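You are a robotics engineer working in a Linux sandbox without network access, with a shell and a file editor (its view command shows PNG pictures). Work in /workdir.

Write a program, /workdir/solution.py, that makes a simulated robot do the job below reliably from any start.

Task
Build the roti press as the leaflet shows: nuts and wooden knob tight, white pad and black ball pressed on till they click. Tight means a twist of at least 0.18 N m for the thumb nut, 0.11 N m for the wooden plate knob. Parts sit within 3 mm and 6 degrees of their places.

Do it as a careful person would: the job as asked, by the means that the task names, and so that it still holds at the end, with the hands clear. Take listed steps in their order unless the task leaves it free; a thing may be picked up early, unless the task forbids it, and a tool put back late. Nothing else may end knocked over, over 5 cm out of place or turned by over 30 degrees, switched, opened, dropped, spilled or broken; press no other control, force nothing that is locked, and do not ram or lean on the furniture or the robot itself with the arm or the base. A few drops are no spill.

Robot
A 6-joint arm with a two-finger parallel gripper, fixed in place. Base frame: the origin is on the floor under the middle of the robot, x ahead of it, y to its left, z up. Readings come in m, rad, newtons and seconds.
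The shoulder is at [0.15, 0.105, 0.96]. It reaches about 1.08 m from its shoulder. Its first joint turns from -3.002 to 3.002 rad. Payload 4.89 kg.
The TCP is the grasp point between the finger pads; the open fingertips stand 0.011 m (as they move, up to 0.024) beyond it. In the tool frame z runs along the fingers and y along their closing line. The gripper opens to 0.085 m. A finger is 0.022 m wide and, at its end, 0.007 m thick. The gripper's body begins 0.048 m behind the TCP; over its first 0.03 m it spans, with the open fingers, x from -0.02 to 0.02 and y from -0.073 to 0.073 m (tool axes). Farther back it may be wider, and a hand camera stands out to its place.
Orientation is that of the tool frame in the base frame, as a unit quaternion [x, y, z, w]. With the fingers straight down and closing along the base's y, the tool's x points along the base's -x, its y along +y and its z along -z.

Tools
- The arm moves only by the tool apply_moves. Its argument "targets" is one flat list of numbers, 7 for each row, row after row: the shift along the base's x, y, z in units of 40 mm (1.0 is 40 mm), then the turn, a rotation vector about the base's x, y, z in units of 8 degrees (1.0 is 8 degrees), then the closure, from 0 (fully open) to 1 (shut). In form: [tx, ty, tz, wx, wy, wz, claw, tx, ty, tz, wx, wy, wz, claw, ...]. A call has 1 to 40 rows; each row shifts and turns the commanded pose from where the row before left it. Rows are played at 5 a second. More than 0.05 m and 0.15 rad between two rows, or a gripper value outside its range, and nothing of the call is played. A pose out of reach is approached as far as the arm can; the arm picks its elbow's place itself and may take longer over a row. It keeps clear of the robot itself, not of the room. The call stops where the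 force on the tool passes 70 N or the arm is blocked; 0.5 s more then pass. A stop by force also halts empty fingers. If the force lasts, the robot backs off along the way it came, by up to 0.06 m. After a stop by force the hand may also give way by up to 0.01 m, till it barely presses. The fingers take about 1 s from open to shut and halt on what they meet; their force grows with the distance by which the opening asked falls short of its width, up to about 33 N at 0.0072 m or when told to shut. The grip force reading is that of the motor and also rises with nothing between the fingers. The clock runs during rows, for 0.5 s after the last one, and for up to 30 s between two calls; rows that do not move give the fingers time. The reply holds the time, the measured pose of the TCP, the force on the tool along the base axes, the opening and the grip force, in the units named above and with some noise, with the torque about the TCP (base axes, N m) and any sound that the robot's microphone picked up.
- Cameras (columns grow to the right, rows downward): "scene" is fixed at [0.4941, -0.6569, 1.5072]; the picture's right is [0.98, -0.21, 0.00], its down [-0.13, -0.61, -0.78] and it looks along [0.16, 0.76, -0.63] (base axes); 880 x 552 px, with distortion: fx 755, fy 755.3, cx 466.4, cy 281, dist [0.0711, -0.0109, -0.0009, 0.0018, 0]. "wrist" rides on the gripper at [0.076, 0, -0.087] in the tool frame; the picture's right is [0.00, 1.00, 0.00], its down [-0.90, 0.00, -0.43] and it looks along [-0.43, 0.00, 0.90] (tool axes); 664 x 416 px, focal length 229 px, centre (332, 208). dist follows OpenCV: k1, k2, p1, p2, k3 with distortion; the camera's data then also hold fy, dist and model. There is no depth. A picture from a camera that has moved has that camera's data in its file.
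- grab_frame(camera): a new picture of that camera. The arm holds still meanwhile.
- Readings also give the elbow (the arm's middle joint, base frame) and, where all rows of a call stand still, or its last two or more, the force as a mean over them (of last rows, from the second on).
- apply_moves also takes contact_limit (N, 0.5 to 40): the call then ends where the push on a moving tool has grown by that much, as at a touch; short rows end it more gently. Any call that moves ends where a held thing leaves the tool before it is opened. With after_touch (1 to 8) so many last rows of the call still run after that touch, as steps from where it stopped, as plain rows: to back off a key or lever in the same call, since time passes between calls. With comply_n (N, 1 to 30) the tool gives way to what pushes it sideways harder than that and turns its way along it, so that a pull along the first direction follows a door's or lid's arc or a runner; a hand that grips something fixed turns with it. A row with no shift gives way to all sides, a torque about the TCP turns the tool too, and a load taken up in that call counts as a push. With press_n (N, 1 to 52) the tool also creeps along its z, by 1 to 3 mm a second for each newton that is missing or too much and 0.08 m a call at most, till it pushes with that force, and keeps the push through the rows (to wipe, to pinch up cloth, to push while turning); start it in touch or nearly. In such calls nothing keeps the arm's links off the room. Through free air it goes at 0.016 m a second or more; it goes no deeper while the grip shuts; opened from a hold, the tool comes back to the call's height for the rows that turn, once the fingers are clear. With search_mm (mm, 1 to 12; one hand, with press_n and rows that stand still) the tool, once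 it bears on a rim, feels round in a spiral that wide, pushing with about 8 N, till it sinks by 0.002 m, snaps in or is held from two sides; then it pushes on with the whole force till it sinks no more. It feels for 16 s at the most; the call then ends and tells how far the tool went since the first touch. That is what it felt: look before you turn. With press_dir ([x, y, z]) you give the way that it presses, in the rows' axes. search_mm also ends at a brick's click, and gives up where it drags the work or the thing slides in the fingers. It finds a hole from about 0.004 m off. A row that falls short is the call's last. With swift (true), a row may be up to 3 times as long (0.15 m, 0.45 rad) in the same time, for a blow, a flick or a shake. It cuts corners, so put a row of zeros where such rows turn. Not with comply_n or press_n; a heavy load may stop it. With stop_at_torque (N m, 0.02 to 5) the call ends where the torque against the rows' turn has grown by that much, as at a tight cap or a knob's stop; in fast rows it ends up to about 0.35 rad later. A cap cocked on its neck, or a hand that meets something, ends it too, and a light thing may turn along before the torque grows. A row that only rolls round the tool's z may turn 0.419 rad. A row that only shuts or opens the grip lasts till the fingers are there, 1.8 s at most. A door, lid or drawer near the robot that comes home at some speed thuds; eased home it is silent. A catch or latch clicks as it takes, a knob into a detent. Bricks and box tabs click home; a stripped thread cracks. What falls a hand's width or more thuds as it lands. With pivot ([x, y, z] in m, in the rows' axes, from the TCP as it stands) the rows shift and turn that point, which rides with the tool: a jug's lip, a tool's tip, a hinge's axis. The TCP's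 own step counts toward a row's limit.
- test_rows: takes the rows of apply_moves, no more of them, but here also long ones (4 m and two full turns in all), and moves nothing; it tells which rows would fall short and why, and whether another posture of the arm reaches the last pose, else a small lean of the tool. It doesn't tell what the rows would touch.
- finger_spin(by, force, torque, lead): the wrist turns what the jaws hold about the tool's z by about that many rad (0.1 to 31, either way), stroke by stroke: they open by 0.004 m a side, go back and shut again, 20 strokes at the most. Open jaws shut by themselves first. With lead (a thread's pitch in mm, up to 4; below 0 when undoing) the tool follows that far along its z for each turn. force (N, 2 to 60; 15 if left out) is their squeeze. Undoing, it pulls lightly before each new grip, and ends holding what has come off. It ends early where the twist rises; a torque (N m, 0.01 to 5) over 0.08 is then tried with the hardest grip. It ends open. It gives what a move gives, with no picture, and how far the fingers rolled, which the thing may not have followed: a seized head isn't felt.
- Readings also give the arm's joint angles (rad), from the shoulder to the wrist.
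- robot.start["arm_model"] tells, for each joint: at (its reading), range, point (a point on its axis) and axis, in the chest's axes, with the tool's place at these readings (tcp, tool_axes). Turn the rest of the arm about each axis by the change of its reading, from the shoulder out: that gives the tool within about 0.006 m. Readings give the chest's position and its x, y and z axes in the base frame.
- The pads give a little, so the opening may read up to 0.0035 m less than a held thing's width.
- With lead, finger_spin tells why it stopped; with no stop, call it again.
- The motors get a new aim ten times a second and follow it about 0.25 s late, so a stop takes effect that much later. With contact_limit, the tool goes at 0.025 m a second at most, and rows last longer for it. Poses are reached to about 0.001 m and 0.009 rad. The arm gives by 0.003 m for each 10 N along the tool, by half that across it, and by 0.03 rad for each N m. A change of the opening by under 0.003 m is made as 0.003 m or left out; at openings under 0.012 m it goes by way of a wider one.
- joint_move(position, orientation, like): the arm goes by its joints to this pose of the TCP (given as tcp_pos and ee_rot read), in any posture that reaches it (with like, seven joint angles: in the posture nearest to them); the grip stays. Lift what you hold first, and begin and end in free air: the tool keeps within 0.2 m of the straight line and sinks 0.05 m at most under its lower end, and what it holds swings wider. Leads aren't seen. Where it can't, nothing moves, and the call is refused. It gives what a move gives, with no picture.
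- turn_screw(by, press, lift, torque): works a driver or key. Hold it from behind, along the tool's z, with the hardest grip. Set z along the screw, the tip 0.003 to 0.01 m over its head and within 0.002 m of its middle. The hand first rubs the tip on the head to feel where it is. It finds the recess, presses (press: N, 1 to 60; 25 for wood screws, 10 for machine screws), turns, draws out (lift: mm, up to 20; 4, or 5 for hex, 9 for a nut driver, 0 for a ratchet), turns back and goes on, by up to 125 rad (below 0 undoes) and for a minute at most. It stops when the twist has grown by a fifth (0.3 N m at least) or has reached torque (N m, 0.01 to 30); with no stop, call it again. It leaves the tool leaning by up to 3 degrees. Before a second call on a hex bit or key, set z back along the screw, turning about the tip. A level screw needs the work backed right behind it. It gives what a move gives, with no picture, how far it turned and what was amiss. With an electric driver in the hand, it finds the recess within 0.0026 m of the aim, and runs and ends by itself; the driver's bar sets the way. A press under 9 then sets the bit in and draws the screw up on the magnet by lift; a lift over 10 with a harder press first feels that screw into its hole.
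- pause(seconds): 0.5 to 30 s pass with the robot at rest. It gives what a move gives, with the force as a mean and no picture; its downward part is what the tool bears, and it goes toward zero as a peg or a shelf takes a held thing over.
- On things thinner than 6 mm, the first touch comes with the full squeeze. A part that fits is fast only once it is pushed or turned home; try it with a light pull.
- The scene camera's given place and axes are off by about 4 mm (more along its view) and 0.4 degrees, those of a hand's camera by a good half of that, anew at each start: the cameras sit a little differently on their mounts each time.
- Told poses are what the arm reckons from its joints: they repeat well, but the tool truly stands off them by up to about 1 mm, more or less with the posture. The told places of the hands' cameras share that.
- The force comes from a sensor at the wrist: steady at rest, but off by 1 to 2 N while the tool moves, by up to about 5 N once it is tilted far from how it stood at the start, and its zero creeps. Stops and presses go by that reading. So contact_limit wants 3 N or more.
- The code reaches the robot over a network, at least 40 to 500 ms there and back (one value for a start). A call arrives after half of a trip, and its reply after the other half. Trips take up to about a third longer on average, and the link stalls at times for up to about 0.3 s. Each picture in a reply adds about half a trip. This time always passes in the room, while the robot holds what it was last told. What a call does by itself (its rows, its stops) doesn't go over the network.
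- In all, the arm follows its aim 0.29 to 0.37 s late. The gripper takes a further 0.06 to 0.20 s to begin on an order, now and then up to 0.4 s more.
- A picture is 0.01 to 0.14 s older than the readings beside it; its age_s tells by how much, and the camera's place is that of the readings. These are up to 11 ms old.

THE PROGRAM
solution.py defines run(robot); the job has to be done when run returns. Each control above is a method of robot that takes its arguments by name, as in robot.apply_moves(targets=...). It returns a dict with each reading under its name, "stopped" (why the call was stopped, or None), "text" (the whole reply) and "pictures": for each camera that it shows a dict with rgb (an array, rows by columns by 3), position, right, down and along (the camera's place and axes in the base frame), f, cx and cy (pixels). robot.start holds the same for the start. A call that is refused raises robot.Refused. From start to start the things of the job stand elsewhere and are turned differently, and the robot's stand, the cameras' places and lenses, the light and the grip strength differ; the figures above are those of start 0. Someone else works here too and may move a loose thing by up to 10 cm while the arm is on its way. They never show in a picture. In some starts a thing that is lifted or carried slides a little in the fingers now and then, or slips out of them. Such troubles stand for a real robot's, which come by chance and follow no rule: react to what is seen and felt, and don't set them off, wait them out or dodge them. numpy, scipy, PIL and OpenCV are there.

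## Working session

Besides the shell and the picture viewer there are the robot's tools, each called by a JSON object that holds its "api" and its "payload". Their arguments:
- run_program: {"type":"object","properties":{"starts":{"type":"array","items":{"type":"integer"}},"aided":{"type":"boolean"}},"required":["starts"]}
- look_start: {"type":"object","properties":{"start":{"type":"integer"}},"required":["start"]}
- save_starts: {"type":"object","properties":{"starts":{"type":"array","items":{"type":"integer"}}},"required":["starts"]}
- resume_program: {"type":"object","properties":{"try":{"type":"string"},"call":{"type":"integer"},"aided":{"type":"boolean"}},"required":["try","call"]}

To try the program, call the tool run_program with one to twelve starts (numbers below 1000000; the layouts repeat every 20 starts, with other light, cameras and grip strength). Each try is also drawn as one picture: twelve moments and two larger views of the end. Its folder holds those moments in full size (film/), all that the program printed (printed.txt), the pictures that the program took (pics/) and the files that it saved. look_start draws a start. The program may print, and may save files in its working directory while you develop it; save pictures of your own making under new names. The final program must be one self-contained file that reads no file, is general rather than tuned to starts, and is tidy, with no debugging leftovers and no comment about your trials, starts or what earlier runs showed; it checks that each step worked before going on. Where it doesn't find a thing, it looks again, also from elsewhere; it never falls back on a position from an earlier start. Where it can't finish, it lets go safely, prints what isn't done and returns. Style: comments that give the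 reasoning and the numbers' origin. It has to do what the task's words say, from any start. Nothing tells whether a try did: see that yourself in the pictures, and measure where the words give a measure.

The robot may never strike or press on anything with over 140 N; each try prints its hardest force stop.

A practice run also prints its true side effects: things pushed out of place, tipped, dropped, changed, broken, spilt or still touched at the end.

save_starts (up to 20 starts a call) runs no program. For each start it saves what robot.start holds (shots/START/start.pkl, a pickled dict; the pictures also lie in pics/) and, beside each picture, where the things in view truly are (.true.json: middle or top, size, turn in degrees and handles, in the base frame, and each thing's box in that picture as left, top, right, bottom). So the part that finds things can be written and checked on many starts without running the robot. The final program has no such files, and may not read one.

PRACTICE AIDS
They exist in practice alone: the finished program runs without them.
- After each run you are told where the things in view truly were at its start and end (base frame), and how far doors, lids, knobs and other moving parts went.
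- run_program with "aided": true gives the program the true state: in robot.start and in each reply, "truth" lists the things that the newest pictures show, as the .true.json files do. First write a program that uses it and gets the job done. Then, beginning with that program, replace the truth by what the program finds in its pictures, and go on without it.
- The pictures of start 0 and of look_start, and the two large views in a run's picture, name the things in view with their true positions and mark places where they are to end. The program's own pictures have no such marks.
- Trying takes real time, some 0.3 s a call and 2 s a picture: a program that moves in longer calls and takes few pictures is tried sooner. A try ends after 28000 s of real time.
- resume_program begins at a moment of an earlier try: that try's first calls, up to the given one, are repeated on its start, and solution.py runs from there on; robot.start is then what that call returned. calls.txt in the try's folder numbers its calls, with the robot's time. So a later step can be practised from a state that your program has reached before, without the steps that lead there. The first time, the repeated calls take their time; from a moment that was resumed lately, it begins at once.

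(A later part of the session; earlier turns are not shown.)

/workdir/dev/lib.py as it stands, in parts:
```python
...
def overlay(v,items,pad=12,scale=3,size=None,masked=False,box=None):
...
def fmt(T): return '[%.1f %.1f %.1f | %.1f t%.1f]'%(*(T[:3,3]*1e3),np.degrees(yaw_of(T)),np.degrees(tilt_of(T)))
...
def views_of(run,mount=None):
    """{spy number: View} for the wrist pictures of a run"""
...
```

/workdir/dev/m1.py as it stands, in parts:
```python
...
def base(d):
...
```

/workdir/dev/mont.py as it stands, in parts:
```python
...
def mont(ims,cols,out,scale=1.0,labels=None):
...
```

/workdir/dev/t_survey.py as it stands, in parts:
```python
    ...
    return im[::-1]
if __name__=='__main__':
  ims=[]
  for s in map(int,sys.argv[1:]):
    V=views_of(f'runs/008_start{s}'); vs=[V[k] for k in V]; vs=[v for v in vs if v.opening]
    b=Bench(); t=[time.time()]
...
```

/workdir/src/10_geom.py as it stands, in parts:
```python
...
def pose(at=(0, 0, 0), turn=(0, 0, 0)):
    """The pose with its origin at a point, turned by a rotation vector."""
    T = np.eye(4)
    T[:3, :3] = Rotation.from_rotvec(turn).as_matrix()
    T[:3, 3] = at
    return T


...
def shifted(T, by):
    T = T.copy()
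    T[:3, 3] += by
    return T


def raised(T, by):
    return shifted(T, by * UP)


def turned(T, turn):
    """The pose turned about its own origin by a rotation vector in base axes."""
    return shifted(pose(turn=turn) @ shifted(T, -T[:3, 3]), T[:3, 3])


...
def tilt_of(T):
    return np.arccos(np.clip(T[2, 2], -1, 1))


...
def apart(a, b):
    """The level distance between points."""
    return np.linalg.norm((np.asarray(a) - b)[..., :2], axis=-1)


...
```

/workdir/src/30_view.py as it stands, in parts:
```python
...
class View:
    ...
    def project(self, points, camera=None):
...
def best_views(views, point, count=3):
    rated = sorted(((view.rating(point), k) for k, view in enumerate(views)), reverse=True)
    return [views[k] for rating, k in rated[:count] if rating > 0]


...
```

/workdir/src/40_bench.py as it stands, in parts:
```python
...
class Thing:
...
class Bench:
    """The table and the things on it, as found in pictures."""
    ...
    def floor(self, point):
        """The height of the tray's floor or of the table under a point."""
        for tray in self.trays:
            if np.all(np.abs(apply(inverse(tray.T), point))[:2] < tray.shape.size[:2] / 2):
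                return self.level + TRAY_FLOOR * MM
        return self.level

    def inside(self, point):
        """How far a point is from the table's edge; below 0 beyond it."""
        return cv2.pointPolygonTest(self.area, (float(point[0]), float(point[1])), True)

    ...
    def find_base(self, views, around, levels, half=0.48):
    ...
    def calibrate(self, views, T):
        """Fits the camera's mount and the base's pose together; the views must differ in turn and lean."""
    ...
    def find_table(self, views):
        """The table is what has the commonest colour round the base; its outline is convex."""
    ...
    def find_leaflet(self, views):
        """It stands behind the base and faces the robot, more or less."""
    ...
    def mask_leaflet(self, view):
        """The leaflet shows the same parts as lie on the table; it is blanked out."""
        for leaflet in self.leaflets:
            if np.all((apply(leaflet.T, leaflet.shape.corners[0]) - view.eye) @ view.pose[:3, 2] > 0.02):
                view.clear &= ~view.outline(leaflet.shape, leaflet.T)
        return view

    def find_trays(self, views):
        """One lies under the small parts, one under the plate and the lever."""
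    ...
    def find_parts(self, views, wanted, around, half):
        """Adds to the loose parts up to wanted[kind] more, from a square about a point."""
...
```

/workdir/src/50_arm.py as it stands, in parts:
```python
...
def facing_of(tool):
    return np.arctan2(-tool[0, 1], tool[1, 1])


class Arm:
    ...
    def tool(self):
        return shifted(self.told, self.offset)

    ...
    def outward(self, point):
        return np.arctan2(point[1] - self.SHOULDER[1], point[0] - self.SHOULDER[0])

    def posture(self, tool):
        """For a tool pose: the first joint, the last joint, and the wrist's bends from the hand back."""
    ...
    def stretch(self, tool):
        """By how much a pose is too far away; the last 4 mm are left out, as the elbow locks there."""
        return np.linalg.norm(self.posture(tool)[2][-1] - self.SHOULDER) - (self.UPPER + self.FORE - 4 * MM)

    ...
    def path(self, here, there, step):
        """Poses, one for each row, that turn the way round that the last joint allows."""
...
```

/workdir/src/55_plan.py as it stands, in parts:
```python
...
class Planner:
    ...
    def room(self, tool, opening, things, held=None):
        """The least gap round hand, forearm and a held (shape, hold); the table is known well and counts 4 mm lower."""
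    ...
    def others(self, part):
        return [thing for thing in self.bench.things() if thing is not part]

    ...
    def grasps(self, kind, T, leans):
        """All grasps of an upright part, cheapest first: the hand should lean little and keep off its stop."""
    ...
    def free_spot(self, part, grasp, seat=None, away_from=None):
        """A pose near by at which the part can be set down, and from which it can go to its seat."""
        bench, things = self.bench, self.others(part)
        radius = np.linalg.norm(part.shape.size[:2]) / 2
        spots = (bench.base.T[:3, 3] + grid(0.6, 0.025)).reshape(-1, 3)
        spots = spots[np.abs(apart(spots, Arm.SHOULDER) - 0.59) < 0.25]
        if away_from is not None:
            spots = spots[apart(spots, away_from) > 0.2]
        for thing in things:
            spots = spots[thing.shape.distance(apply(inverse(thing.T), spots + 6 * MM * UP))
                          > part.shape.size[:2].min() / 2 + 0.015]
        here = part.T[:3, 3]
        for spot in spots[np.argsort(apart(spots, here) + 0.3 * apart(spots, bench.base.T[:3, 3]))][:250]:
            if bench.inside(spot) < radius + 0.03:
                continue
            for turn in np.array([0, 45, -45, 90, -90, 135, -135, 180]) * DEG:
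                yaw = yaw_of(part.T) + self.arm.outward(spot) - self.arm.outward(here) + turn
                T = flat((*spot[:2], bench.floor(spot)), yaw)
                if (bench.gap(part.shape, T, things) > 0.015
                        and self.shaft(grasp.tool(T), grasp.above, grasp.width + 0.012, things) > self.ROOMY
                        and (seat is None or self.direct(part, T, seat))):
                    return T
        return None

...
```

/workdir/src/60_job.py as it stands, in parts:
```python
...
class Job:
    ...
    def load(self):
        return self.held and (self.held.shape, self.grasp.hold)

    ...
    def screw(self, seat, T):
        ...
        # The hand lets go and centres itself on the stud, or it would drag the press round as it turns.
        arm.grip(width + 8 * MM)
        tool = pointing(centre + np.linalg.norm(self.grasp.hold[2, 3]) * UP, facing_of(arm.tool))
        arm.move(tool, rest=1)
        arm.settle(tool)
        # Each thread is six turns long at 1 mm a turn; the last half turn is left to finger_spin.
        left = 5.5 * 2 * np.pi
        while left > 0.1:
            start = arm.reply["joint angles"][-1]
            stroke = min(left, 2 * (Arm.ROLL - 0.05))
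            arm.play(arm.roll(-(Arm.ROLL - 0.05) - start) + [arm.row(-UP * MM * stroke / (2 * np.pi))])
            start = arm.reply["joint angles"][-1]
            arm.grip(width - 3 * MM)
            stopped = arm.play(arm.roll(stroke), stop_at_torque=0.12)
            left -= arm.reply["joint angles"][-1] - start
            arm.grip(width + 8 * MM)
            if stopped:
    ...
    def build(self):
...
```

View /workdir/start0/pics/000_scene.png

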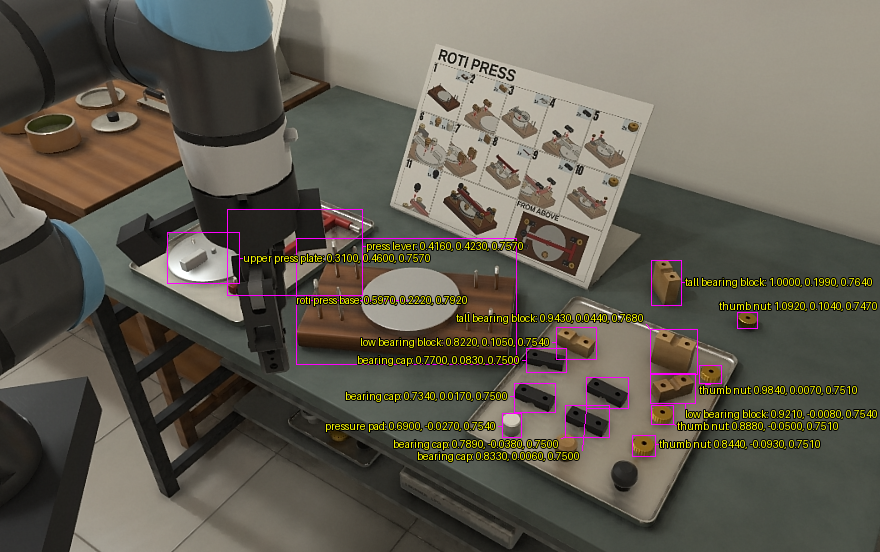

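```bash
cd /workdir && cat > dev/t_plan.py <<'EOF'
exec(open('/workdir/dev/t_survey.py').read().split("if __name__")[0])
import pickle, traceback
def surveyed(s):
    f=f'/workdir/dev/bench{s}.pkl'
    if not os.path.exists(f):
        V=views_of(f'runs/008_start{s}'); vs=[V[k] for k in V]; vs=[v for v in vs if v.opening]
        b=Bench(); T=b.find_base(vs[:4],np.array([0.55,0.2,0]),[0.74]); b.calibrate(vs,T); b.find_leaflet(vs); [b.mask_leaflet(v) for v in vs]; b.find_table(vs)
        b.find_parts(vs,{k:k.count for k in KINDS},b.base.T[:3,3],0.7); b.find_trays(vs)
        pickle.dump((b.level,b.area,b.base.T,[t.T for t in b.leaflets],[(TRAY_SHAPES.index(t.shape),t.T) for t in b.trays],[(KINDS.index(p.kind),p.T) for p in b.loose]),open(f,'wb'))
    d=pickle.load(open(f,'rb')); b=Bench(); b.level,b.area=d[:2]; b.base=Thing(BASE_SHAPE,d[2]); b.leaflets=[Thing(LEAFLET_SHAPE,T) for T in d[3]]
    b.trays=[Thing(TRAY_SHAPES[k],T) for k,T in d[4]]; b.loose=[Thing(KINDS[k].shape,T,KINDS[k]) for k,T in d[5]]
    for p in b.loose: p.T[2,3]=b.floor(p.middle)
    return b
class Fake:
    def __init__(s,start): s.start=start; s.T=pose(start['tcp_pos'],Rotation.from_quat(start['ee_rot']).as_rotvec()); s.t=0; s.w=0.085; s.job=None; s.width=0
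    def reply(s,text=''):
        return dict(tcp_pos=s.T[:3,3].copy(),ee_rot=Rotation.from_matrix(s.T[:3,:3]).as_quat(),gripper_width=s.w,stopped=None,text=text,**{'joint angles':[s.job.arm.posture(s.T)[1]]})
    def apply_moves(s,targets,**kw):
        for r in np.reshape(targets,(-1,7)):
            s.T=shifted(turned(s.T,r[3:6]*8*DEG),r[:3]*0.04); s.t+=0.2; s.w=max(0.085*(1-r[6]),s.width)
            if s.job.arm.stretch(s.T)>0.004: print('   out of reach',s.job.arm.stretch(s.T))
        s.t+=0.8
        return s.reply('click')
    def finger_spin(s,**kw): s.t+=20; return s.reply('twist torque asked')
class FV:
    def __init__(s,T): s.tool=T; s.clear=True
    def outline(s,*a): return True
def refine(views,shape,T,*a,**k): return T,0.9
def scan(views,shape,poses,*a,**k): return 0.9,poses[0]
VERB=0
def trace(*w):
    if w[0] in ('set down','TROUBLE') or VERB: print('  ',*[fmt(x) if isinstance(x,np.ndarray) and x.shape==(4,4) else x for x in w])
for s in map(int,sys.argv[1:]):
    from importlib import reload
    ns={}
    if not os.path.exists(f'/workdir/dev/bench{s}.pkl'):
        os.system(f'cd /workdir && python3 -c "exec(open(\'dev/t_plan.py\').read().split(\'class Fake\')[0]); surveyed({s})"')
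    r=Fake(pickle.load(open(f'/workdir/shots/{s}/start.pkl','rb'))); j=Job(r); r.job=j; j.bench=j.plan.bench=surveyed(s)
    j.look=lambda:FV(j.arm.tool); j.bench.judge=lambda v,k,T,*a:(T,0.9); j.survey=lambda:0
    j.look_again=lambda at:0
    pk=j.pick
    def pick(part,choose):
        g=choose(); r.width=g.width; T=g.tool(part.T)
        print('   %s lean %.0f q6 %.0f w%.0f/%.0f'%(part.kind.name,np.degrees(np.pi-tilt_of(T)),np.degrees(j.arm.posture(T)[1]),g.width*1e3,g.opening*1e3),end=';') if g.cost>0.9 else 0
        return pk(part,choose)
    j.pick=pick
    t=time.time()
    try: j.build()
    except Exception: traceback.print_exc()
    print('\nstart',s,'done',j.done,'sim',round(r.t),'cpu',round(time.time()-t))
EOF
timeout 560 python3 dev/t_plan.py 0 1 2 3 5 6
```

```text
   low block lean 18 q6 -19 w20/32;   set down low block [873.8 46.9 741.5 | 12.1 t0.0]
   tall block lean 12 q6 4 w52/64;   set down tall block [873.8 146.9 741.5 | 133.0 t0.0]
   cap lean 6 q6 26 w20/32;   set down cap [798.8 71.9 741.5 | 149.8 t0.0]
   set down thumb nut [898.8 21.9 741.5 | 1.1 t0.0]
   thumb nut lean 36 q6 -1 w26/38;   set down thumb nut [873.8 121.9 741.5 | 47.7 t0.0]

start 0 done 17 sim 847 cpu 6
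   low block lean 0 q6 -130 w52/64;
start 1 done 17 sim 783 cpu 4
   low block lean 0 q6 -56 w52/64;   cap lean 0 q6 30 w20/32;   set down cap [584.5 -1.2 736.9 | -135.0 t0.0]

start 2 done 17 sim 788 cpu 4
   low block lean 0 q6 -39 w52/58;   set down tall block [870.8 207.8 740.2 | 120.3 t0.0]
   cap lean 0 q6 46 w20/32;   set down cap [770.8 107.8 740.2 | 132.0 t0.0]
   thumb nut lean 42 q6 41 w26/32;   set down thumb nut [895.8 82.8 740.2 | 0.7 t0.0]
step 15: the thumb nut cannot be grasped
   TROUBLE the thumb nut cannot be grasped
step 15: the thumb nut cannot be grasped
   TROUBLE the thumb nut cannot be grasped
step 15: the thumb nut cannot be grasped
   TROUBLE the thumb nut cannot be grasped
step 15: the thumb nut cannot be grasped
   TROUBLE the thumb nut cannot be grasped

start 3 done 15 sim 689 cpu 18
step 1: the low block cannot be grasped
   TROUBLE the low block cannot be grasped
step 1: the low block cannot be grasped
   TROUBLE the low block cannot be grasped
step 1: the low block cannot be grasped
   TROUBLE the low block cannot be grasped
step 1: the low block cannot be grasped
   TROUBLE the low block cannot be grasped

start 5 done 1 sim 22 cpu 1
   low block lean 0 q6 -51 w52/64;   cap lean 0 q6 -50 w52/58;   thumb nut lean 18 q6 4 w26/38;   set down thumb nut [878.5 185.0 735.2 | 91.1 t0.0]

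start 6 done 17 sim 787 cpu 4Traceback (most recent call last):
  File "/workdir/dev/t_plan.py", line 48, in <module>
    try: j.build()
         ~~~~~~~^^
  File "/workdir/src/60_job.py", line 386, in build
    self.fit(self.steps[self.done])
    ~~~~~~~~^^^^^^^^^^^^^^^^^^^^^^^
  File "/workdir/src/60_job.py", line 364, in fit
    self.fetch(seat)
    ~~~~~~~~~~^^^^^^
  File "/workdir/src/60_job.py", line 255, in fetch
    self.shift(next((part for part in parts if self.plan.any_grasp(part)), parts[0]), seat)
    ~~~~~~~~~~^^^^^^^^^^^^^^^^^^^^^^^^^^^^^^^^^^^^^^^^^^^^^^^^^^^^^^^^^^^^^^^^^^^^^^^^^^^^^
  File "/workdir/src/60_job.py", line 242, in shift
    raise Trouble(f"the {part.kind.name} cannot be grasped", part.middle)
Trouble: the thumb nut cannot be grasped
Traceback (most recent call last):
  File "/workdir/dev/t_plan.py", line 48, in <module>
    try: j.build()
         ~~~~~~~^^
  File "/workdir/src/60_job.py", line 386, in build
    self.fit(self.steps[self.done])
    ~~~~~~~~^^^^^^^^^^^^^^^^^^^^^^^
  File "/workdir/src/60_job.py", line 364, in fit
    self.fetch(seat)
    ~~~~~~~~~~^^^^^^
  File "/workdir/src/60_job.py", line 255, in fetch
    self.shift(next((part for part in parts if self.plan.any_grasp(part)), parts[0]), seat)
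    ~~~~~~~~~~^^^^^^^^^^^^^^^^^^^^^^^^^^^^^^^^^^^^^^^^^^^^^^^^^^^^^^^^^^^^^^^^^^^^^^^^^^^^^
  File "/workdir/src/60_job.py", line 242, in shift
    raise Trouble(f"the {part.kind.name} cannot be grasped", part.middle)
Trouble: the low block cannot be grasped
```

```bash
cd /workdir && cat > dev/t_far.py <<'EOF'
exec(open('/workdir/dev/t_plan.py').read().split('class FV')[0])
for s,kind in ((3,NUT),(5,LOW)):
    r=Fake(pickle.load(open(f'/workdir/shots/{s}/start.pkl','rb'))); j=Job(r); r.job=j; j.bench=j.plan.bench=b=surveyed(s)
    p=max((p for p in b.loose if p.kind is kind),key=lambda p:apart(p.middle,Arm.SHOULDER))
    print(s,fmt(p.T),apart(p.middle,Arm.SHOULDER),np.degrees(j.arm.outward(p.middle)),'level',b.level,b.floor(p.middle),'inside',b.inside(p.middle))
    print('  near',[(o.kind.name,fmt(o.T)) for o in b.loose if o is not p and apart(o.middle,p.middle)<0.12],[fmt(t.T) for t in b.trays])
    gs=j.plan.grasps(kind,p.T,[0]+[a*l for l in range(6,76,6) for a in (1,-1)])
    n=0
    for g in gs:
        T=g.tool(p.T)
        if j.arm.stretch(T)<0.004 and j.arm.stretch(raised(T,g.above))<0.004 and g.opening-g.width>0.01:
            n+=1
            if n<14: print('   lean %.0f face %.0f w%.0f q6 %.0f stretch %.1f room %.1f alone %.1f'%(np.degrees(np.pi-tilt_of(T)),np.degrees(facing_of(T)),g.width*1e3,np.degrees(j.arm.posture(T)[1]),j.arm.stretch(T)*1e3,1e3*j.plan.room(T,g.opening,j.plan.others(p)),1e3*j.plan.room(T,g.opening,[])))
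    print(n)
EOF
python3 dev/t_far.py; python3 - <<'EOF'
import json,numpy as np
for s in range(20):
    tr=json.load(open(f'/workdir/shots/{s}/pics/000_scene.true.json'))['things']
    o=[]
    for t in tr:
        c=np.array(t['centre']); r=np.hypot(c[0]-0.06,c[1])
        if r>0.93: o.append('%s r%.3f rel%.0f z%.3f'%(t['name'].replace('bearing ',''),r,(t['yaw']-np.degrees(np.arctan2(c[1],c[0]-.06))+90)%180-90,t['foot_top_z'][0]))
    print(s,'; '.join(o))
EOF
```

```text
3 [998.3 123.7 740.2 | 0.0 t0.0] 0.9463928663152417 7.511553100722439 level 0.7361917285701031 0.7401917285701031 inside 0.26052445813466113
  near [('tall block', '[968.9 236.9 736.2 | 165.5 t0.0]'), ('thumb nut', '[976.7 79.9 740.2 | 0.0 t0.0]')] ['[831.2 81.1 736.2 | 45.4 t0.0]', '[367.3 548.9 736.2 | 35.2 t0.0]']
   lean 6 face -0 w26 q6 -1 stretch -1.5 room -4.3 alone 13.2
   lean 6 face -15 w26 q6 15 stretch 0.4 room -4.3 alone 13.2
   lean 6 face 15 w26 q6 -16 stretch -1.5 room -3.4 alone 13.2
   lean 6 face 30 w26 q6 -31 stretch 0.3 room -2.9 alone 13.2
   lean 12 face -0 w26 q6 -1 stretch -27.4 room -4.8 alone 12.3
   lean 12 face -15 w26 q6 15 stretch -23.6 room -4.9 alone 12.3
   lean 12 face 15 w26 q6 -16 stretch -27.6 room -3.3 alone 12.3
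   lean 12 face -30 w26 q6 31 stretch -16.5 room -2.0 alone 12.3
   lean 12 face 30 w26 q6 -32 stretch -24.0 room -2.4 alone 12.3
   lean 12 face -45 w26 q6 46 stretch -6.4 room 1.2 alone 12.3
   lean 12 face 45 w26 q6 -47 stretch -17.0 room -1.8 alone 12.3
   lean 6 face -150 w26 q6 149 stretch 0.3 room -2.9 alone 13.2
   lean 12 face 60 w26 q6 -63 stretch -6.8 room -2.6 alone 12.3
222
5 [1083.4 287.5 738.6 | 99.4 t0.0] 1.0629641910452732 15.690410882740125 level 0.738648668728646 0.738648668728646 inside 0.25654283033741493
  near [('tall block', '[994.2 224.4 738.6 | 129.5 t0.0]')] ['[858.1 45.8 738.6 | 42.4 t0.0]', '[429.2 478.5 738.6 | 43.5 t0.0]']
   lean 42 face 9 w52 q6 -1 stretch -1.0 room -7.4 alone 9.3
   lean 48 face 9 w52 q6 -1 stretch -9.3 room -11.2 alone 9.1
   lean 42 face -171 w52 q6 179 stretch -1.0 room -7.4 alone 9.3
   lean 54 face 9 w52 q6 -1 stretch -13.8 room -14.4 alone -4.9
   lean 48 face -171 w52 q6 179 stretch -9.3 room -11.2 alone 9.1
   lean 60 face 9 w52 q6 -1 stretch -14.3 room -20.3 alone -20.3
   lean 54 face -171 w52 q6 179 stretch -13.8 room -14.4 alone 8.9
   lean 66 face 9 w52 q6 -0 stretch -10.9 room -36.1 alone -35.4
   lean 60 face -171 w52 q6 179 stretch -14.3 room -17.0 alone 6.2
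   lean 72 face 9 w52 q6 -0 stretch -3.4 room -51.6 alone -51.6
   lean 66 face -171 w52 q6 180 stretch -10.9 room -36.1 alone -22.6
   lean 72 face -171 w52 q6 180 stretch -3.4 room -51.6 alone -51.6
12
0 tall block r0.961 rel78 z0.740; thumb nut r1.037 rel9 z0.740
1 
2 
3 tall block r0.936 rel-30 z0.740; thumb nut r0.943 rel-45 z0.744
4 
5 low block r1.062 rel84 z0.740; tall block r0.960 rel-64 z0.740; thumb nut r0.949 rel-52 z0.744
6 thumb nut r0.981 rel71 z0.740
7 
8 tall block r0.975 rel68 z0.740
9 
10 
11 low block r0.992 rel-79 z0.740
12 low block r0.983 rel-22 z0.740
13 
14 thumb nut r0.934 rel62 z0.740
15 tall block r0.939 rel-48 z0.740; thumb nut r1.001 rel-22 z0.740
16 tall block r0.981 rel-66 z0.740; thumb nut r0.958 rel11 z0.740
17 tall block r0.949 rel-55 z0.740; thumb nut r0.972 rel50 z0.740
18 tall block r0.951 rel35 z0.740
19 thumb nut r0.934 rel-77 z0.740
```

```bash
cd /workdir && cat > dev/t_far.py <<'EOF'
exec(open('/workdir/dev/t_plan.py').read().split('class FV')[0])
ims=[]
for s,kind in ((3,NUT),(5,LOW)):
    r=Fake(pickle.load(open(f'/workdir/shots/{s}/start.pkl','rb'))); j=Job(r); r.job=j; j.bench=j.plan.bench=b=surveyed(s)
    p=max((p for p in b.loose if p.kind is kind),key=lambda p:apart(p.middle,Arm.SHOULDER))
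    gs=j.plan.grasps(kind,p.T,[42,48] if s==5 else [12])
    n=0
    for g in gs:
        T=g.tool(p.T)
        if j.arm.stretch(T)<0.004 and g.opening-g.width>0.01 and n<8:
            n+=1
            print('   lean %.0f face %.0f w%.0f'%(np.degrees(np.pi-tilt_of(T)),np.degrees(facing_of(T)),g.width*1e3),[(o.kind.name if o.kind else 'other',round(1e3*j.plan.room(T,g.opening,[o]),1)) for o in j.plan.others(p) if j.plan.room(T,g.opening,[o])<0.006])
    V=views_of(f'runs/008_start{s}'); vs=[V[k] for k in V]; vs=[v for v in vs if v.opening]
    v=best_views(vs,p.middle)[0]; c=v.project(p.middle).astype(int)
    ims.append(overlay(v,[(t.shape,t.T) for t in b.loose+b.trays],box=(max(0,c[0]-70),max(0,c[1]-50),c[0]+70,c[1]+80),scale=4))
mont(ims,2,'v/m.png')
EOF
python3 dev/t_far.py
```

```text
   lean 12 face -0 w26 [('other', np.float64(-4.8)), ('thumb nut', np.float64(1.4))]
   lean 12 face -15 w26 [('other', np.float64(-4.9)), ('thumb nut', np.float64(1.7))]
   lean 12 face 15 w26 [('other', np.float64(-3.3))]
   lean 12 face -30 w26 [('other', np.float64(-2.0)), ('thumb nut', np.float64(2.8))]
   lean 12 face 30 w26 [('other', np.float64(-2.4))]
   lean 12 face -45 w26 [('other', np.float64(1.2)), ('thumb nut', np.float64(1.5))]
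   lean 12 face 45 w26 [('other', np.float64(-1.8))]
   lean 12 face 60 w26 [('other', np.float64(-2.6))]
   lean 42 face 9 w52 [('other', np.float64(-7.4)), ('tall block', np.float64(5.8))]
   lean 48 face 9 w52 [('other', np.float64(-11.2)), ('tall block', np.float64(4.9))]
```

View /workdir/v/m.png

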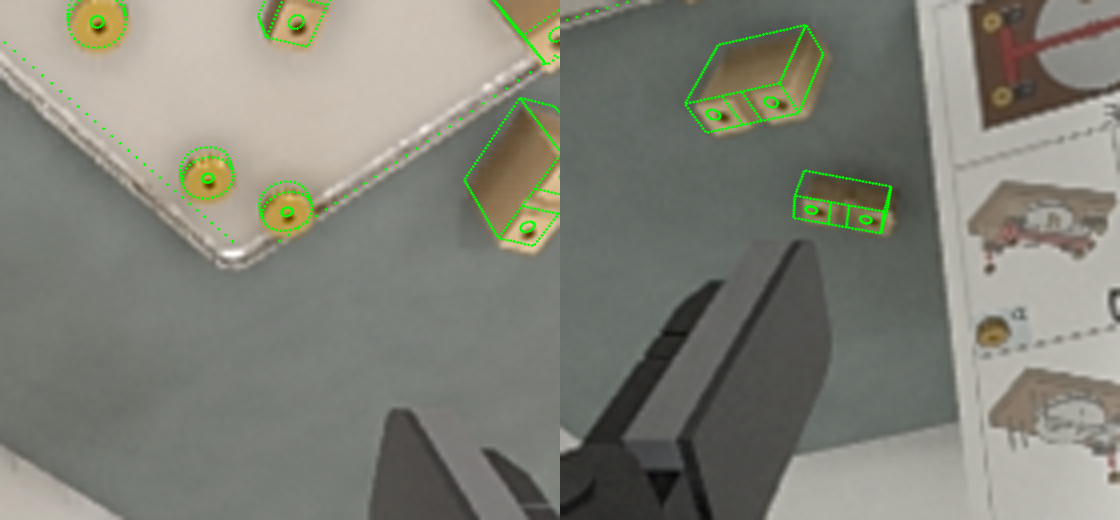

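{"api": "run_program", "payload": {"starts": [0,1,2,6], "aided": true}}

```text
start 0: the program ran to its end; ended at 880 s after 436 calls; force stops 0; side effects: none; picture: runs/009_start0/film.png
truly, at the start (base frame, m): roti press base middle [0.597, 0.222, 0.792], turned 161.0 degrees; upper press plate middle [0.31, 0.46, 0.757], turned -136.0 degrees; press lever middle [0.416, 0.423, 0.757], turned 44.0 degrees; low bearing block middle [0.822, 0.105, 0.754], turned -48.0 degrees; bearing cap middle [0.734, 0.017, 0.75], turned -42.0 degrees; low bearing block middle [0.921, -0.008, 0.754], turned -171.0 degrees; bearing cap middle [0.789, -0.038, 0.75], turned -44.0 degrees; tall bearing block middle [1.0, 0.199, 0.764], turned -90.0 degrees; bearing cap middle [0.77, 0.083, 0.75], turned -29.0 degrees; tall bearing block middle [0.943, 0.044, 0.768], turned 136.0 degrees; bearing cap middle [0.833, 0.006, 0.75], turned -48.0 degrees; thumb nut middle [0.844, -0.093, 0.751], turned 135.0 degrees; thumb nut middle [0.888, -0.05, 0.751], turned 135.0 degrees; thumb nut middle [1.092, 0.104, 0.747], turned -165.0 degrees; thumb nut middle [0.984, 0.007, 0.751], turned 49.0 degrees; pressure pad middle [0.69, -0.027, 0.754], turned 135.0 degrees
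truly, at the end (base frame, m): roti press base middle [0.597, 0.222, 0.792], turned 161.0 degrees; upper press plate middle [0.618, 0.216, 0.797], turned 162.0 degrees; press lever middle [0.606, 0.219, 0.826], turned 161.0 degrees; low bearing block middle [0.685, 0.138, 0.782], turned -18.0 degrees; bearing cap middle [0.477, 0.21, 0.827], turned -19.0 degrees; low bearing block middle [0.717, 0.235, 0.782], turned 161.0 degrees; bearing cap middle [0.685, 0.139, 0.799], turned -19.0 degrees; tall bearing block middle [0.509, 0.304, 0.796], turned -19.0 degrees; bearing cap middle [0.509, 0.305, 0.827], turned 161.0 degrees; tall bearing block middle [0.477, 0.21, 0.796], turned 161.0 degrees; bearing cap middle [0.717, 0.234, 0.799], turned -18.0 degrees; thumb nut middle [0.7, 0.134, 0.813], turned 122.0 degrees; thumb nut middle [0.732, 0.229, 0.813], turned 118.0 degrees; thumb nut middle [1.092, 0.104, 0.747], turned -165.0 degrees; thumb nut middle [0.984, 0.007, 0.751], turned 49.0 degrees; pressure pad middle [0.597, 0.222, 0.802], turned 117.0 degrees
step 14: the fingers met something beside the thumb nut
step 14: the fingers met something beside the thumb nut
step 14: the fingers met something beside the thumb nut
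step 14: the fingers met something beside the thumb nut
not finished: the fingers met something beside the thumb nut
real 1247 cpu 46 sim 880 calls 436

start 1: the program ran to its end; ended at 816 s after 360 calls; force stops 0; side effects: none; picture: runs/009_start1/film.png
truly, at the start (base frame, m): roti press base middle [0.496, 0.226, 0.792], turned 35.0 degrees; upper press plate middle [0.205, 0.445, 0.757], turned -147.0 degrees; press lever middle [0.301, 0.389, 0.757], turned 33.0 degrees; low bearing block middle [0.701, 0.076, 0.754], turned -35.0 degrees; bearing cap middle [0.665, 0.001, 0.75], turned 35.0 degrees; low bearing block middle [0.924, 0.232, 0.75], turned -134.0 degrees; bearing cap middle [0.683, -0.074, 0.75], turned -44.0 degrees; tall bearing block middle [0.872, 0.104, 0.764], turned 50.0 degrees; bearing cap middle [0.515, 0.013, 0.746], turned 114.0 degrees; tall bearing block middle [0.813, 0.041, 0.768], turned -118.0 degrees; bearing cap middle [0.727, -0.03, 0.75], turned -48.0 degrees; thumb nut middle [0.738, -0.129, 0.751], turned 135.0 degrees; thumb nut middle [0.782, -0.085, 0.751], turned 135.0 degrees; thumb nut middle [0.843, -0.051, 0.751], turned -127.0 degrees; thumb nut middle [0.744, 0.027, 0.751], turned -86.0 degrees; pressure pad middle [0.584, -0.062, 0.754], turned 135.0 degrees
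truly, at the end (base frame, m): roti press base middle [0.493, 0.224, 0.792], turned 35.0 degrees; upper press plate middle [0.476, 0.211, 0.797], turned 35.0 degrees; press lever middle [0.301, 0.389, 0.757], turned 33.0 degrees; low bearing block middle [0.375, 0.201, 0.782], turned 36.0 degrees; bearing cap middle [0.432, 0.119, 0.799], turned 35.0 degrees; low bearing block middle [0.433, 0.12, 0.782], turned 36.0 degrees; bearing cap middle [0.683, -0.074, 0.75], turned -44.0 degrees; tall bearing block middle [0.872, 0.104, 0.764], turned 50.0 degrees; bearing cap middle [0.374, 0.202, 0.799], turned 36.0 degrees; tall bearing block middle [0.519, 0.399, 0.764], turned 133.0 degrees; bearing cap middle [0.727, -0.03, 0.75], turned -48.0 degrees; thumb nut middle [0.419, 0.11, 0.813], turned 114.0 degrees; thumb nut middle [0.782, -0.085, 0.751], turned 135.0 degrees; thumb nut middle [0.843, -0.051, 0.751], turned -127.0 degrees; thumb nut middle [0.361, 0.192, 0.813], turned -79.0 degrees; pressure pad middle [0.494, 0.224, 0.802], turned 171.0 degrees
step 1: the low block did not go on
step 1: the low block did not go on
step 9: the tall block has slid in the fingers
step 9: the tall block has slid in the fingers
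step 9: the tall block has slid in the fingers
step 9: the tall block has slid in the fingers
not finished: the tall block has slid in the fingers
real 1196 cpu 34 sim 816 calls 360

start 2: the program ran to its end; ended at 836 s after 435 calls; force stops 0; side effects: none; picture: runs/009_start2/film.png
truly, at the start (base frame, m): roti press base middle [0.51, 0.147, 0.792], turned 60.0 degrees; upper press plate middle [0.266, 0.373, 0.757], turned -138.0 degrees; press lever middle [0.37, 0.333, 0.757], turned 42.0 degrees; low bearing block middle [0.74, 0.035, 0.754], turned 27.0 degrees; bearing cap middle [0.689, -0.017, 0.75], turned 30.0 degrees; low bearing block middle [0.806, -0.021, 0.754], turned -46.0 degrees; bearing cap middle [0.718, -0.109, 0.75], turned -44.0 degrees; tall bearing block middle [0.916, 0.108, 0.764], turned -113.0 degrees; bearing cap middle [0.588, -0.013, 0.746], turned 134.0 degrees; tall bearing block middle [0.873, 0.006, 0.768], turned -141.0 degrees; bearing cap middle [0.762, -0.065, 0.75], turned -48.0 degrees; thumb nut middle [0.774, -0.164, 0.751], turned 135.0 degrees; thumb nut middle [0.817, -0.12, 0.751], turned 135.0 degrees; thumb nut middle [0.914, -0.057, 0.751], turned 131.0 degrees; thumb nut middle [0.97, 0.013, 0.747], turned -90.0 degrees; pressure pad middle [0.619, -0.098, 0.754], turned 135.0 degrees
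truly, at the end (base frame, m): roti press base middle [0.51, 0.147, 0.792], turned 60.0 degrees; upper press plate middle [0.5, 0.128, 0.797], turned 60.0 degrees; press lever middle [0.505, 0.139, 0.826], turned 60.0 degrees; low bearing block middle [0.41, 0.077, 0.782], turned 60.0 degrees; bearing cap middle [0.411, 0.077, 0.799], turned 60.0 degrees; low bearing block middle [0.498, 0.027, 0.782], turned -120.0 degrees; bearing cap middle [0.498, 0.027, 0.799], turned -121.0 degrees; tall bearing block middle [0.609, 0.216, 0.796], turned -121.0 degrees; bearing cap middle [0.609, 0.216, 0.827], turned 60.0 degrees; tall bearing block middle [0.521, 0.267, 0.796], turned -120.0 degrees; bearing cap middle [0.522, 0.267, 0.827], turned -120.0 degrees; thumb nut middle [0.403, 0.063, 0.813], turned 141.0 degrees; thumb nut middle [0.489, 0.013, 0.813], turned 110.0 degrees; thumb nut middle [0.914, -0.057, 0.751], turned 131.0 degrees; thumb nut middle [0.585, 0.321, 0.747], turned 165.0 degrees; pressure pad middle [0.511, 0.147, 0.802], turned -134.0 degrees
step 14: the thumb nut has slid in the fingers
step 14: the thumb nut has slid in the fingers
step 14: the thumb nut has slid in the fingers
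step 14: the thumb nut has slid in the fingers
not finished: the thumb nut has slid in the fingers
real 1214 cpu 39 sim 836 calls 435

start 6: the program ran to its end; ended at 1155 s after 517 calls; force stops 0; side effects: none; picture: runs/009_start6/film.png
truly, at the start (base frame, m): roti press base middle [0.529, 0.209, 0.792], turned -40.0 degrees; upper press plate middle [0.242, 0.464, 0.757], turned -132.0 degrees; press lever middle [0.35, 0.435, 0.757], turned 48.0 degrees; low bearing block middle [0.751, 0.105, 0.754], turned -48.0 degrees; bearing cap middle [0.677, 0.019, 0.75], turned 64.0 degrees; low bearing block middle [0.806, 0.049, 0.754], turned -46.0 degrees; bearing cap middle [0.718, -0.038, 0.75], turned -44.0 degrees; tall bearing block middle [0.87, 0.08, 0.768], turned -19.0 degrees; bearing cap middle [0.707, 0.061, 0.75], turned -46.0 degrees; tall bearing block middle [0.954, 0.168, 0.764], turned 23.0 degrees; bearing cap middle [0.762, 0.006, 0.75], turned -48.0 degrees; thumb nut middle [0.774, -0.093, 0.751], turned 135.0 degrees; thumb nut middle [0.817, -0.05, 0.751], turned 135.0 degrees; thumb nut middle [1.021, 0.197, 0.747], turned -97.0 degrees; thumb nut middle [0.908, -0.001, 0.751], turned -179.0 degrees; pressure pad middle [0.619, -0.027, 0.754], turned 135.0 degrees
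truly, at the end (base frame, m): roti press base middle [0.527, 0.208, 0.792], turned -39.0 degrees; upper press plate middle [0.51, 0.222, 0.797], turned -38.0 degrees; press lever middle [0.52, 0.213, 0.826], turned -39.0 degrees; low bearing block middle [0.472, 0.317, 0.782], turned -40.0 degrees; bearing cap middle [0.644, 0.178, 0.827], turned 141.0 degrees; low bearing block middle [0.41, 0.238, 0.782], turned -39.0 degrees; bearing cap middle [0.473, 0.317, 0.799], turned -39.0 degrees; tall bearing block middle [0.643, 0.177, 0.796], turned -39.0 degrees; bearing cap middle [0.581, 0.1, 0.827], turned -39.0 degrees; tall bearing block middle [0.581, 0.1, 0.796], turned 141.0 degrees; bearing cap middle [0.41, 0.238, 0.799], turned -39.0 degrees; thumb nut middle [0.46, 0.326, 0.813], turned 163.0 degrees; thumb nut middle [0.397, 0.249, 0.813], turned 134.0 degrees; thumb nut middle [0.593, 0.09, 0.841], turned -161.0 degrees; thumb nut middle [0.656, 0.167, 0.841], turned 121.0 degrees; pressure pad middle [0.527, 0.209, 0.802], turned 96.0 degrees
step 0: the low block has slid in the fingers
step 0: the low block did not go on
real 1833 cpu 45 sim 1154 calls 517
```

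```bash
cd /workdir && grep -v '^#' runs/009_start6/trace.txt | sed -e 's/  */ /g' | cut -c1-170 | head -190
```

```text
 leaflet 0.46
 base [527.8 209.1 738.4 | -39.9 t0.0] 0.92 mount [-1.32 1.35 -4.24]
 leaflet 0.44
 stock upper plate:0.79 missing []
 trays [760.9 5.1 738.4 | 45.3 t0.0] [300.0 464.3 738.4 | 48.2 t0.0]
 === step 0 low block
 overhead low block [749.8 104.7 742.7 | 132.1 t0.0] 0.88 [-0.18 0.57 0. ]
 both [749.8 104.8 743.7 | 132.1 t0.0] 0.92 over floor 1.34
 gripped [-0.37 0.24 0. ] 0.84 hold [ 0.1 -0.16 31.42]
 in hand [1.69 0.27 0. ] 0.64 free [-0.41 0.02 3.1 ] [ 0.33 -0.56 -0.22] 0.88
 set down low block [577.8 334.1 738.4 | 143.0 t0.0]
 touch [0.42 0.25 3.87]
 TROUBLE the low block has slid in the fingers
 stock upper plate:0.79 missing []
 === step 0 low block
 overhead low block [578.5 334.1 739.8 | 143.5 t0.0] 1.00 [-0.1 0.33 0. ]
 both [578.6 334.0 739.4 | 143.5 t0.0] 0.99 over floor 1.04
 gripped [-0.24 -0.03 0. ] 0.89 hold [-0.28 -0.11 31.97]
 in hand [ 0.84 0.22 -0. ] 0.78 free [-0.05 0.08 0.79] [ 0.29 -1.09 -0.15] 0.78
 base [527.7 209.2 738.4 | -39.9 t0.0] 0.84
 local [0.09 0.07 0. ] 0.87
 touch [ 0.03 0.02 45.37]
 search [-2.33 0.78 2.57]
 search [-2.01 -0.77 2.67]
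 TROUBLE the low block did not go on
 === step 0 low block
 in hand [ 0.01 0.02 -0. ] 0.81 free [-0.58 -0.22 0.69] [ 0.75 -0.35 -0.12] 0.82
 base [527.1 208.9 738.4 | -39.5 t0.0] 0.86
 local [0.02 0.03 0. ] 0.87
 touch [-0.01 0.36 6.27]
 search [-2.3 0.46 2.47]
 placed [0.73 1.5 0. ] -0.44 0.88
 === step 1 low block
 overhead low block [804.7 48.9 742.9 | 134.0 t0.0] 0.93 [-0.39 0.09 0. ]
 both [804.7 48.9 743.0 | 133.9 t0.0] 0.92 over floor 0.64
 gripped [ 0.64 -0.32 0. ] 0.78 hold [ 0.09 -0.04 28.6 ]
 in hand [-0.21 0. -0. ] 0.82 free [-0.69 0.11 0.57] [-0.26 -0.58 -0.23] 0.77
 base [525.9 207.9 738.4 | -39.1 t0.0] 0.90
 local [-0.06 -0.05 0. ] 0.89
 touch [0.01 0.06 0.96]
 placed [-0.12 -0.58 0. ] 0.08 0.83
 === step 2 upper plate
 overhead upper plate [227.6 448.4 743.0 | -131.7 t0.0] 0.78 [-0.01 -0.43 0. ]
 both [227.5 448.1 742.4 | -131.6 t0.0] 0.79 over floor 0.04
 gripped [0.18 0.35 0. ] 0.68 hold [30.71 -0.12 35.19]
 in hand [0.07 0.16 0. ] 0.71 free [0.18 0.28 0. ] [ 0.33 -0.4 -0.2 ] 0.78
 base [526.0 207.9 738.4 | -39.2 t0.0] 1.00
 touch [ 0.32 0.01 -0.06]
 placed [-0.51 0.33 0. ] 0.74 0.88
 === step 3 cap
 overhead cap [717.3 -38.5 743.0 | 136.1 t0.0] 0.96 [-0.04 0.23 0. ]
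 both [717.0 -38.7 743.5 | 136.1 t0.0] 0.94 over floor 1.07
 gripped [0.02 0.1 0. ] 0.83 hold [-0.51 -0.36 23.93]
 in hand [0.09 0.07 0. ] 0.85 free [-0.14 0.19 -0.01] [-0.15 -1.61 0.04] 0.86
 base [526.2 208.0 738.4 | -39.1 t0.0] 0.88
 local [-0.02 0.01 0. ] 0.81
 touch [0.25 0.42 1.44]
 placed [ 0.26 -1.43 0. ] -0.01 0.87
 === step 4 cap
 overhead cap [761.0 5.2 742.8 | 132.3 t0.0] 0.91 [-0.1 0.13 0. ]
 both [760.9 5.1 743.4 | 131.9 t0.0] 0.93 over floor 1.01
 gripped [ 0.02 -0.01 0. ] 0.83 hold [-0.12 0.44 23.24]
 in hand [ 0.01 -0.01 0. ] 0.84 free [-0.19 -0.02 0.22] [ 0.1 -0.24 -0.16] 0.83
 base [526.0 207.6 738.4 | -39.1 t0.0] 0.82
 local [-0.27 0.17 0. ] 0.87
 touch [ 0.17 -0.34 1.88]
 placed [-0.54 -0.75 0. ] -0.27 0.84
 === step 5 thumb nut
 overhead thumb nut [771.5 -93.5 742.9 | 0.0 t0.0] 0.92 [-0.75 0.53 0. ]
 both [771.6 -93.5 743.6 | 0.0 t0.0] 0.86 over floor 1.20
 gripped [ 0.13 -0.02 0. ] 0.74 hold [-0.55 -0.09 29.71]
 in hand [-0.05 0.14 -0. ] 0.80 free [-0. 0.08 -0.5 ] [-0.19 -1.05 -0. ] 0.81
 base [526.2 208.3 738.4 | -39.1 t0.0] 0.88
 local [-0.07 0.01 0. ] 0.93
 touch [-0.71 -0.18 7.29]
 screwed 0.00 [0.85 0.34 1.79]
 placed [-0.53 -0.09 0. ] 0.00 0.89
 === step 6 thumb nut
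 overhead thumb nut [815.4 -49.9 742.7 | 0.0 t0.0] 0.88 [-0.85 0.31 0. ]
 both [815.5 -49.8 743.6 | 0.0 t0.0] 0.90 over floor 1.18
 gripped [-0.3 -0.05 0. ] 0.71 hold [-0.45 0.08 29.16]
 in hand [0.02 0. 0. ] 0.86 free [-0.17 0.04 0.17] [-0.12 -0.37 -0. ] 0.84
 base [525.4 208.1 738.4 | -39.2 t0.0] 0.91
 local [0.01 0.02 0. ] 0.93
 touch [-0.34 0.01 7.29]
 screwed 0.00 [1.28 0.26 1.19]
 placed [ 0.32 -0.38 0. ] -0.00 0.87
 === step 7 wooden knob
 overhead wooden knob [673.2 -82.2 742.4 | 0.0 t0.0] 0.89 [-0.5 0.15 0. ]
 both [673.2 -82.2 742.7 | 0.0 t0.0] 0.81 over floor 0.35
 gripped [0.17 0.91 0. ] 0.83 hold [-0.01 0.06 39.04]
 in hand [-0.06 -0.04 -0. ] 0.80 free [ 0.43 -0.02 0.32] [ 0.04 1.4 -0. ] 0.89
 base [525.7 207.7 738.4 | -39.0 t0.0] 0.88
 carrier [-0.2 0.5 44.5 | 0.5 t0.0] 0.80
 local [0.01 0.01 0. ] 0.83
 touch [-0.21 0.03 6.42]
 screwed -0.01 [0.57 0.9 1.52]
 placed [ 0.82 -0. 0. ] -0.00 0.65
 === step 8 white pad
 overhead white pad [618.0 -26.9 742.0 | 0.0 t0.0] 1.00 [-0.78 0.42 0. ]
 both [618.0 -26.9 742.6 | 0.0 t0.0] 0.87 over floor 0.19
 gripped [ 0.13 -0.41 0. ] 0.85 hold [-0.22 -0.04 31.69]
 in hand [-0.28 0.04 -0. ] 0.90 free [ 0.08 -0.04 -0.35] [0.77 4.99 0.02] 0.81
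 base [526.4 207.9 738.4 | -39.2 t0.0] 0.91
 carrier [-0.8 0.1 44.5 | 0.7 t0.0] 0.82
 local [0.03 0.07 0. ] 0.70
 touch [0.16 0.36 1.83]
 pressed 20 [ 0.4 -0.22 0.53]
 pressed 32 [ 0.7 -0.22 -1.17]
 pressed 45 [ 1.08 -0.47 -6.57]
 placed [0.61 0.36 0. ] 0.00 0.70
 === step 9 tall block
 overhead tall block [868.9 79.5 742.6 | 161.4 t0.0] 0.90 [-0.67 0.19 0. ]
 both [868.9 79.5 743.4 | 161.3 t0.0] 0.92 over floor 0.97
 gripped [ 0.35 -0.06 0. ] 0.82 hold [-0.06 0.05 54.36]
 in hand [-0.08 0.07 -0. ] 0.83 free [-0.04 -0. 0.46] [ 0.44 0.55 -0.3 ] 0.89
 base [525.7 207.8 738.4 | -39.0 t0.0] 0.81
 local [-0.12 0.03 0. ] 0.78
 touch [ 0.07 -0.11 1.26]
 placed [-0.31 0.35 0. ] 0.17 0.87
 === step 10 tall block
 overhead tall block [953.3 168.0 738.6 | 23.2 t0.0] 0.99 [-0.3 0.32 0. ]
 both [953.4 168.0 738.8 | 23.2 t0.0] 0.96 over floor 0.44
 gripped [-0.18 -0.35 0. ] 0.81 hold [ 0.42 -0.02 51.6 ]
 in hand [ 0.01 0.12 -0. ] 0.78 free [ 0.05 0.08 -0.66] [ 0.04 -1.07 0.02] 0.83
 base [525.8 208.3 738.4 | -39.2 t0.0] 0.83
 local [ 0.07 -0.34 0. ] 0.86
 touch [ 0.37 -0.24 0.93]
 placed [-0.41 -0.36 0. ] -0.23 0.81
 === step 11 lever
 overhead lever [355.4 441.1 744.1 | 48.4 t0.0] 0.90 [ 0.37 -0.21 0. ]
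 both [355.9 441.7 742.7 | 48.4 t0.0] 0.91 over floor 0.30
 gripped [ 0.45 -0.41 0. ] 0.87 hold [20.57 -0.42 27.64]
 in hand [ 0.01 0.27 -0. ] 0.90 free [-0.01 0.26 2.4 ] [ 0.73 -0.63 -0.23] 0.97
 base [525.4 208.1 738.4 | -39.1 t0.0] 0.79
 touch [ 0.49 -0.68 0.46]
 placed [ 1.45 -0.4 0. ] 0.05 0.74
 === step 12 cap
 overhead cap [675.6 18.5 743.0 | 64.1 t0.0] 0.96 [-0.46 -0.36 0. ]
 both [675.5 18.5 744.1 | 64.1 t0.0] 0.93 over floor 1.67
 gripped [-0.5 -0.13 0. ] 0.81 hold [ 0.08 0.02 27.47]
 set down cap [675.4 8.1 742.4 | 63.2 t0.0]
 touch [0.09 0.43 1.57]
 overhead cap [675.5 9.8 742.4 | 63.3 t0.0] 0.79 [-0.03 1.18 0. ]
 both [675.5 9.7 744.0 | 63.1 t0.0] 0.88 over floor 1.57
 gripped [ 0.04 -0.02 0. ] 0.83 hold [-0.1 0.04 23.3 ]
 in hand [ 0.41 0.03 -0. ] 0.71 free [-0.25 0.04 -0.21] [ 0.08 -2.81 0.09] 0.89
 base [525.5 207.9 738.4 | -38.9 t0.0] 0.84
 local [ 0.08 -0.07 0. ] 0.81
 touch [ 0.53 -0.26 1.53]
 placed [-0.26 -0.78 0. ] -0.22 0.89
 === step 13 cap
 overhead cap [705.9 60.7 743.1 | 134.3 t0.0] 0.98 [-0.39 0.31 0. ]
 both [705.8 60.9 743.9 | 134.1 t0.0] 0.90 over floor 1.47
 gripped [-0.03 0.45 0. ] 0.90 hold [ 0.4 0.13 27.73]
 set down cap [725.5 57.9 742.4 | 133.6 t0.0]
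 touch [ 0.42 -0.05 1.57]
 overhead cap [726.2 57.1 742.4 | 133.1 t0.0] 0.87 [ 0.22 -0.72 0. ]
 both [726.1 56.8 743.6 | 133.4 t0.0] 0.95 over floor 1.17
 gripped [-0.24 0.03 0. ] 0.83 hold [ 0.18 0.14 24.07]
 in hand [ 0.24 -0.02 -0. ] 0.90 free [ 0.35 0.02 -0.45] [-0.08 -1.1 0.01] 0.91
 base [525.5 208.4 738.4 | -39.1 t0.0] 0.73
 local [ 0.14 -0.58 0. ] 0.79
 touch [ 0.02 -0.06 1.31]
 placed [-0.35 -0.82 0. ] -0.28 0.91
 === step 14 thumb nut
 overhead thumb nut [906.3 -2.1 742.6 | 0.0 t0.0] 0.85 [-0.31 -0.01 0. ]
 both [906.3 -2.2 742.7 | 0.0 t0.0] 0.88 over floor 0.30
 gripped [ 1.12 -0.98 0. ] 0.77 hold [ 0.28 0.08 32.82]
 in hand [-0.03 0.03 -0. ] 0.78 free [-0.02 0.03 -0.42] [-0.07 -1.09 0. ] 0.79
 base [526.0 207.8 738.4 | -39.0 t0.0] 0.88
 local [ 0.01 -0.03 0. ] 0.88
 touch [-0.05 0.12 6.31]
 screwed -0.00 [-0.01 0.01 1.01]
 placed [-0.09 -0.21 0. ] -0.00 0.89
 === step 15 thumb nut
 overhead thumb nut [1020.5 196.7 738.6 | 0.0 t0.0] 0.72 [0.32 0.26 0. ]
 both [1020.6 196.9 738.0 | 0.0 t0.0] 0.84 over floor -0.42
 gripped [-0.16 0.05 0. ] 0.70 hold [-12.81 0.2 24.44]
 set down thumb nut [826.0 107.8 742.4 | -3.6 t0.0]
 touch [ 0.57 -0.42 -0.22]
 overhead thumb nut [825.4 107.6 742.4 | -3.8 t0.0] 0.90 [-1.12 0.02 0. ]
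 both [825.3 107.6 743.3 | -3.8 t0.0] 0.92 over floor 0.96
 gripped [-0.14 -0.4 0. ] 0.72 hold [ 0.15 -0.06 28.76]
 in hand [ 0.07 0.05 -0. ] 0.83 free [-0.17 0.02 0.2 ] [ 0.3 -0.57 0. ] 0.85
 base [525.3 207.6 738.4 | -38.9 t0.0] 0.95
 local [-0.03 -0.04 0. ] 0.92
 touch [-0. -0.15 10.63]
 search [ 0. -0.1 6.93]
 screwed -0.00 [-0.43 0.48 1.93]
```

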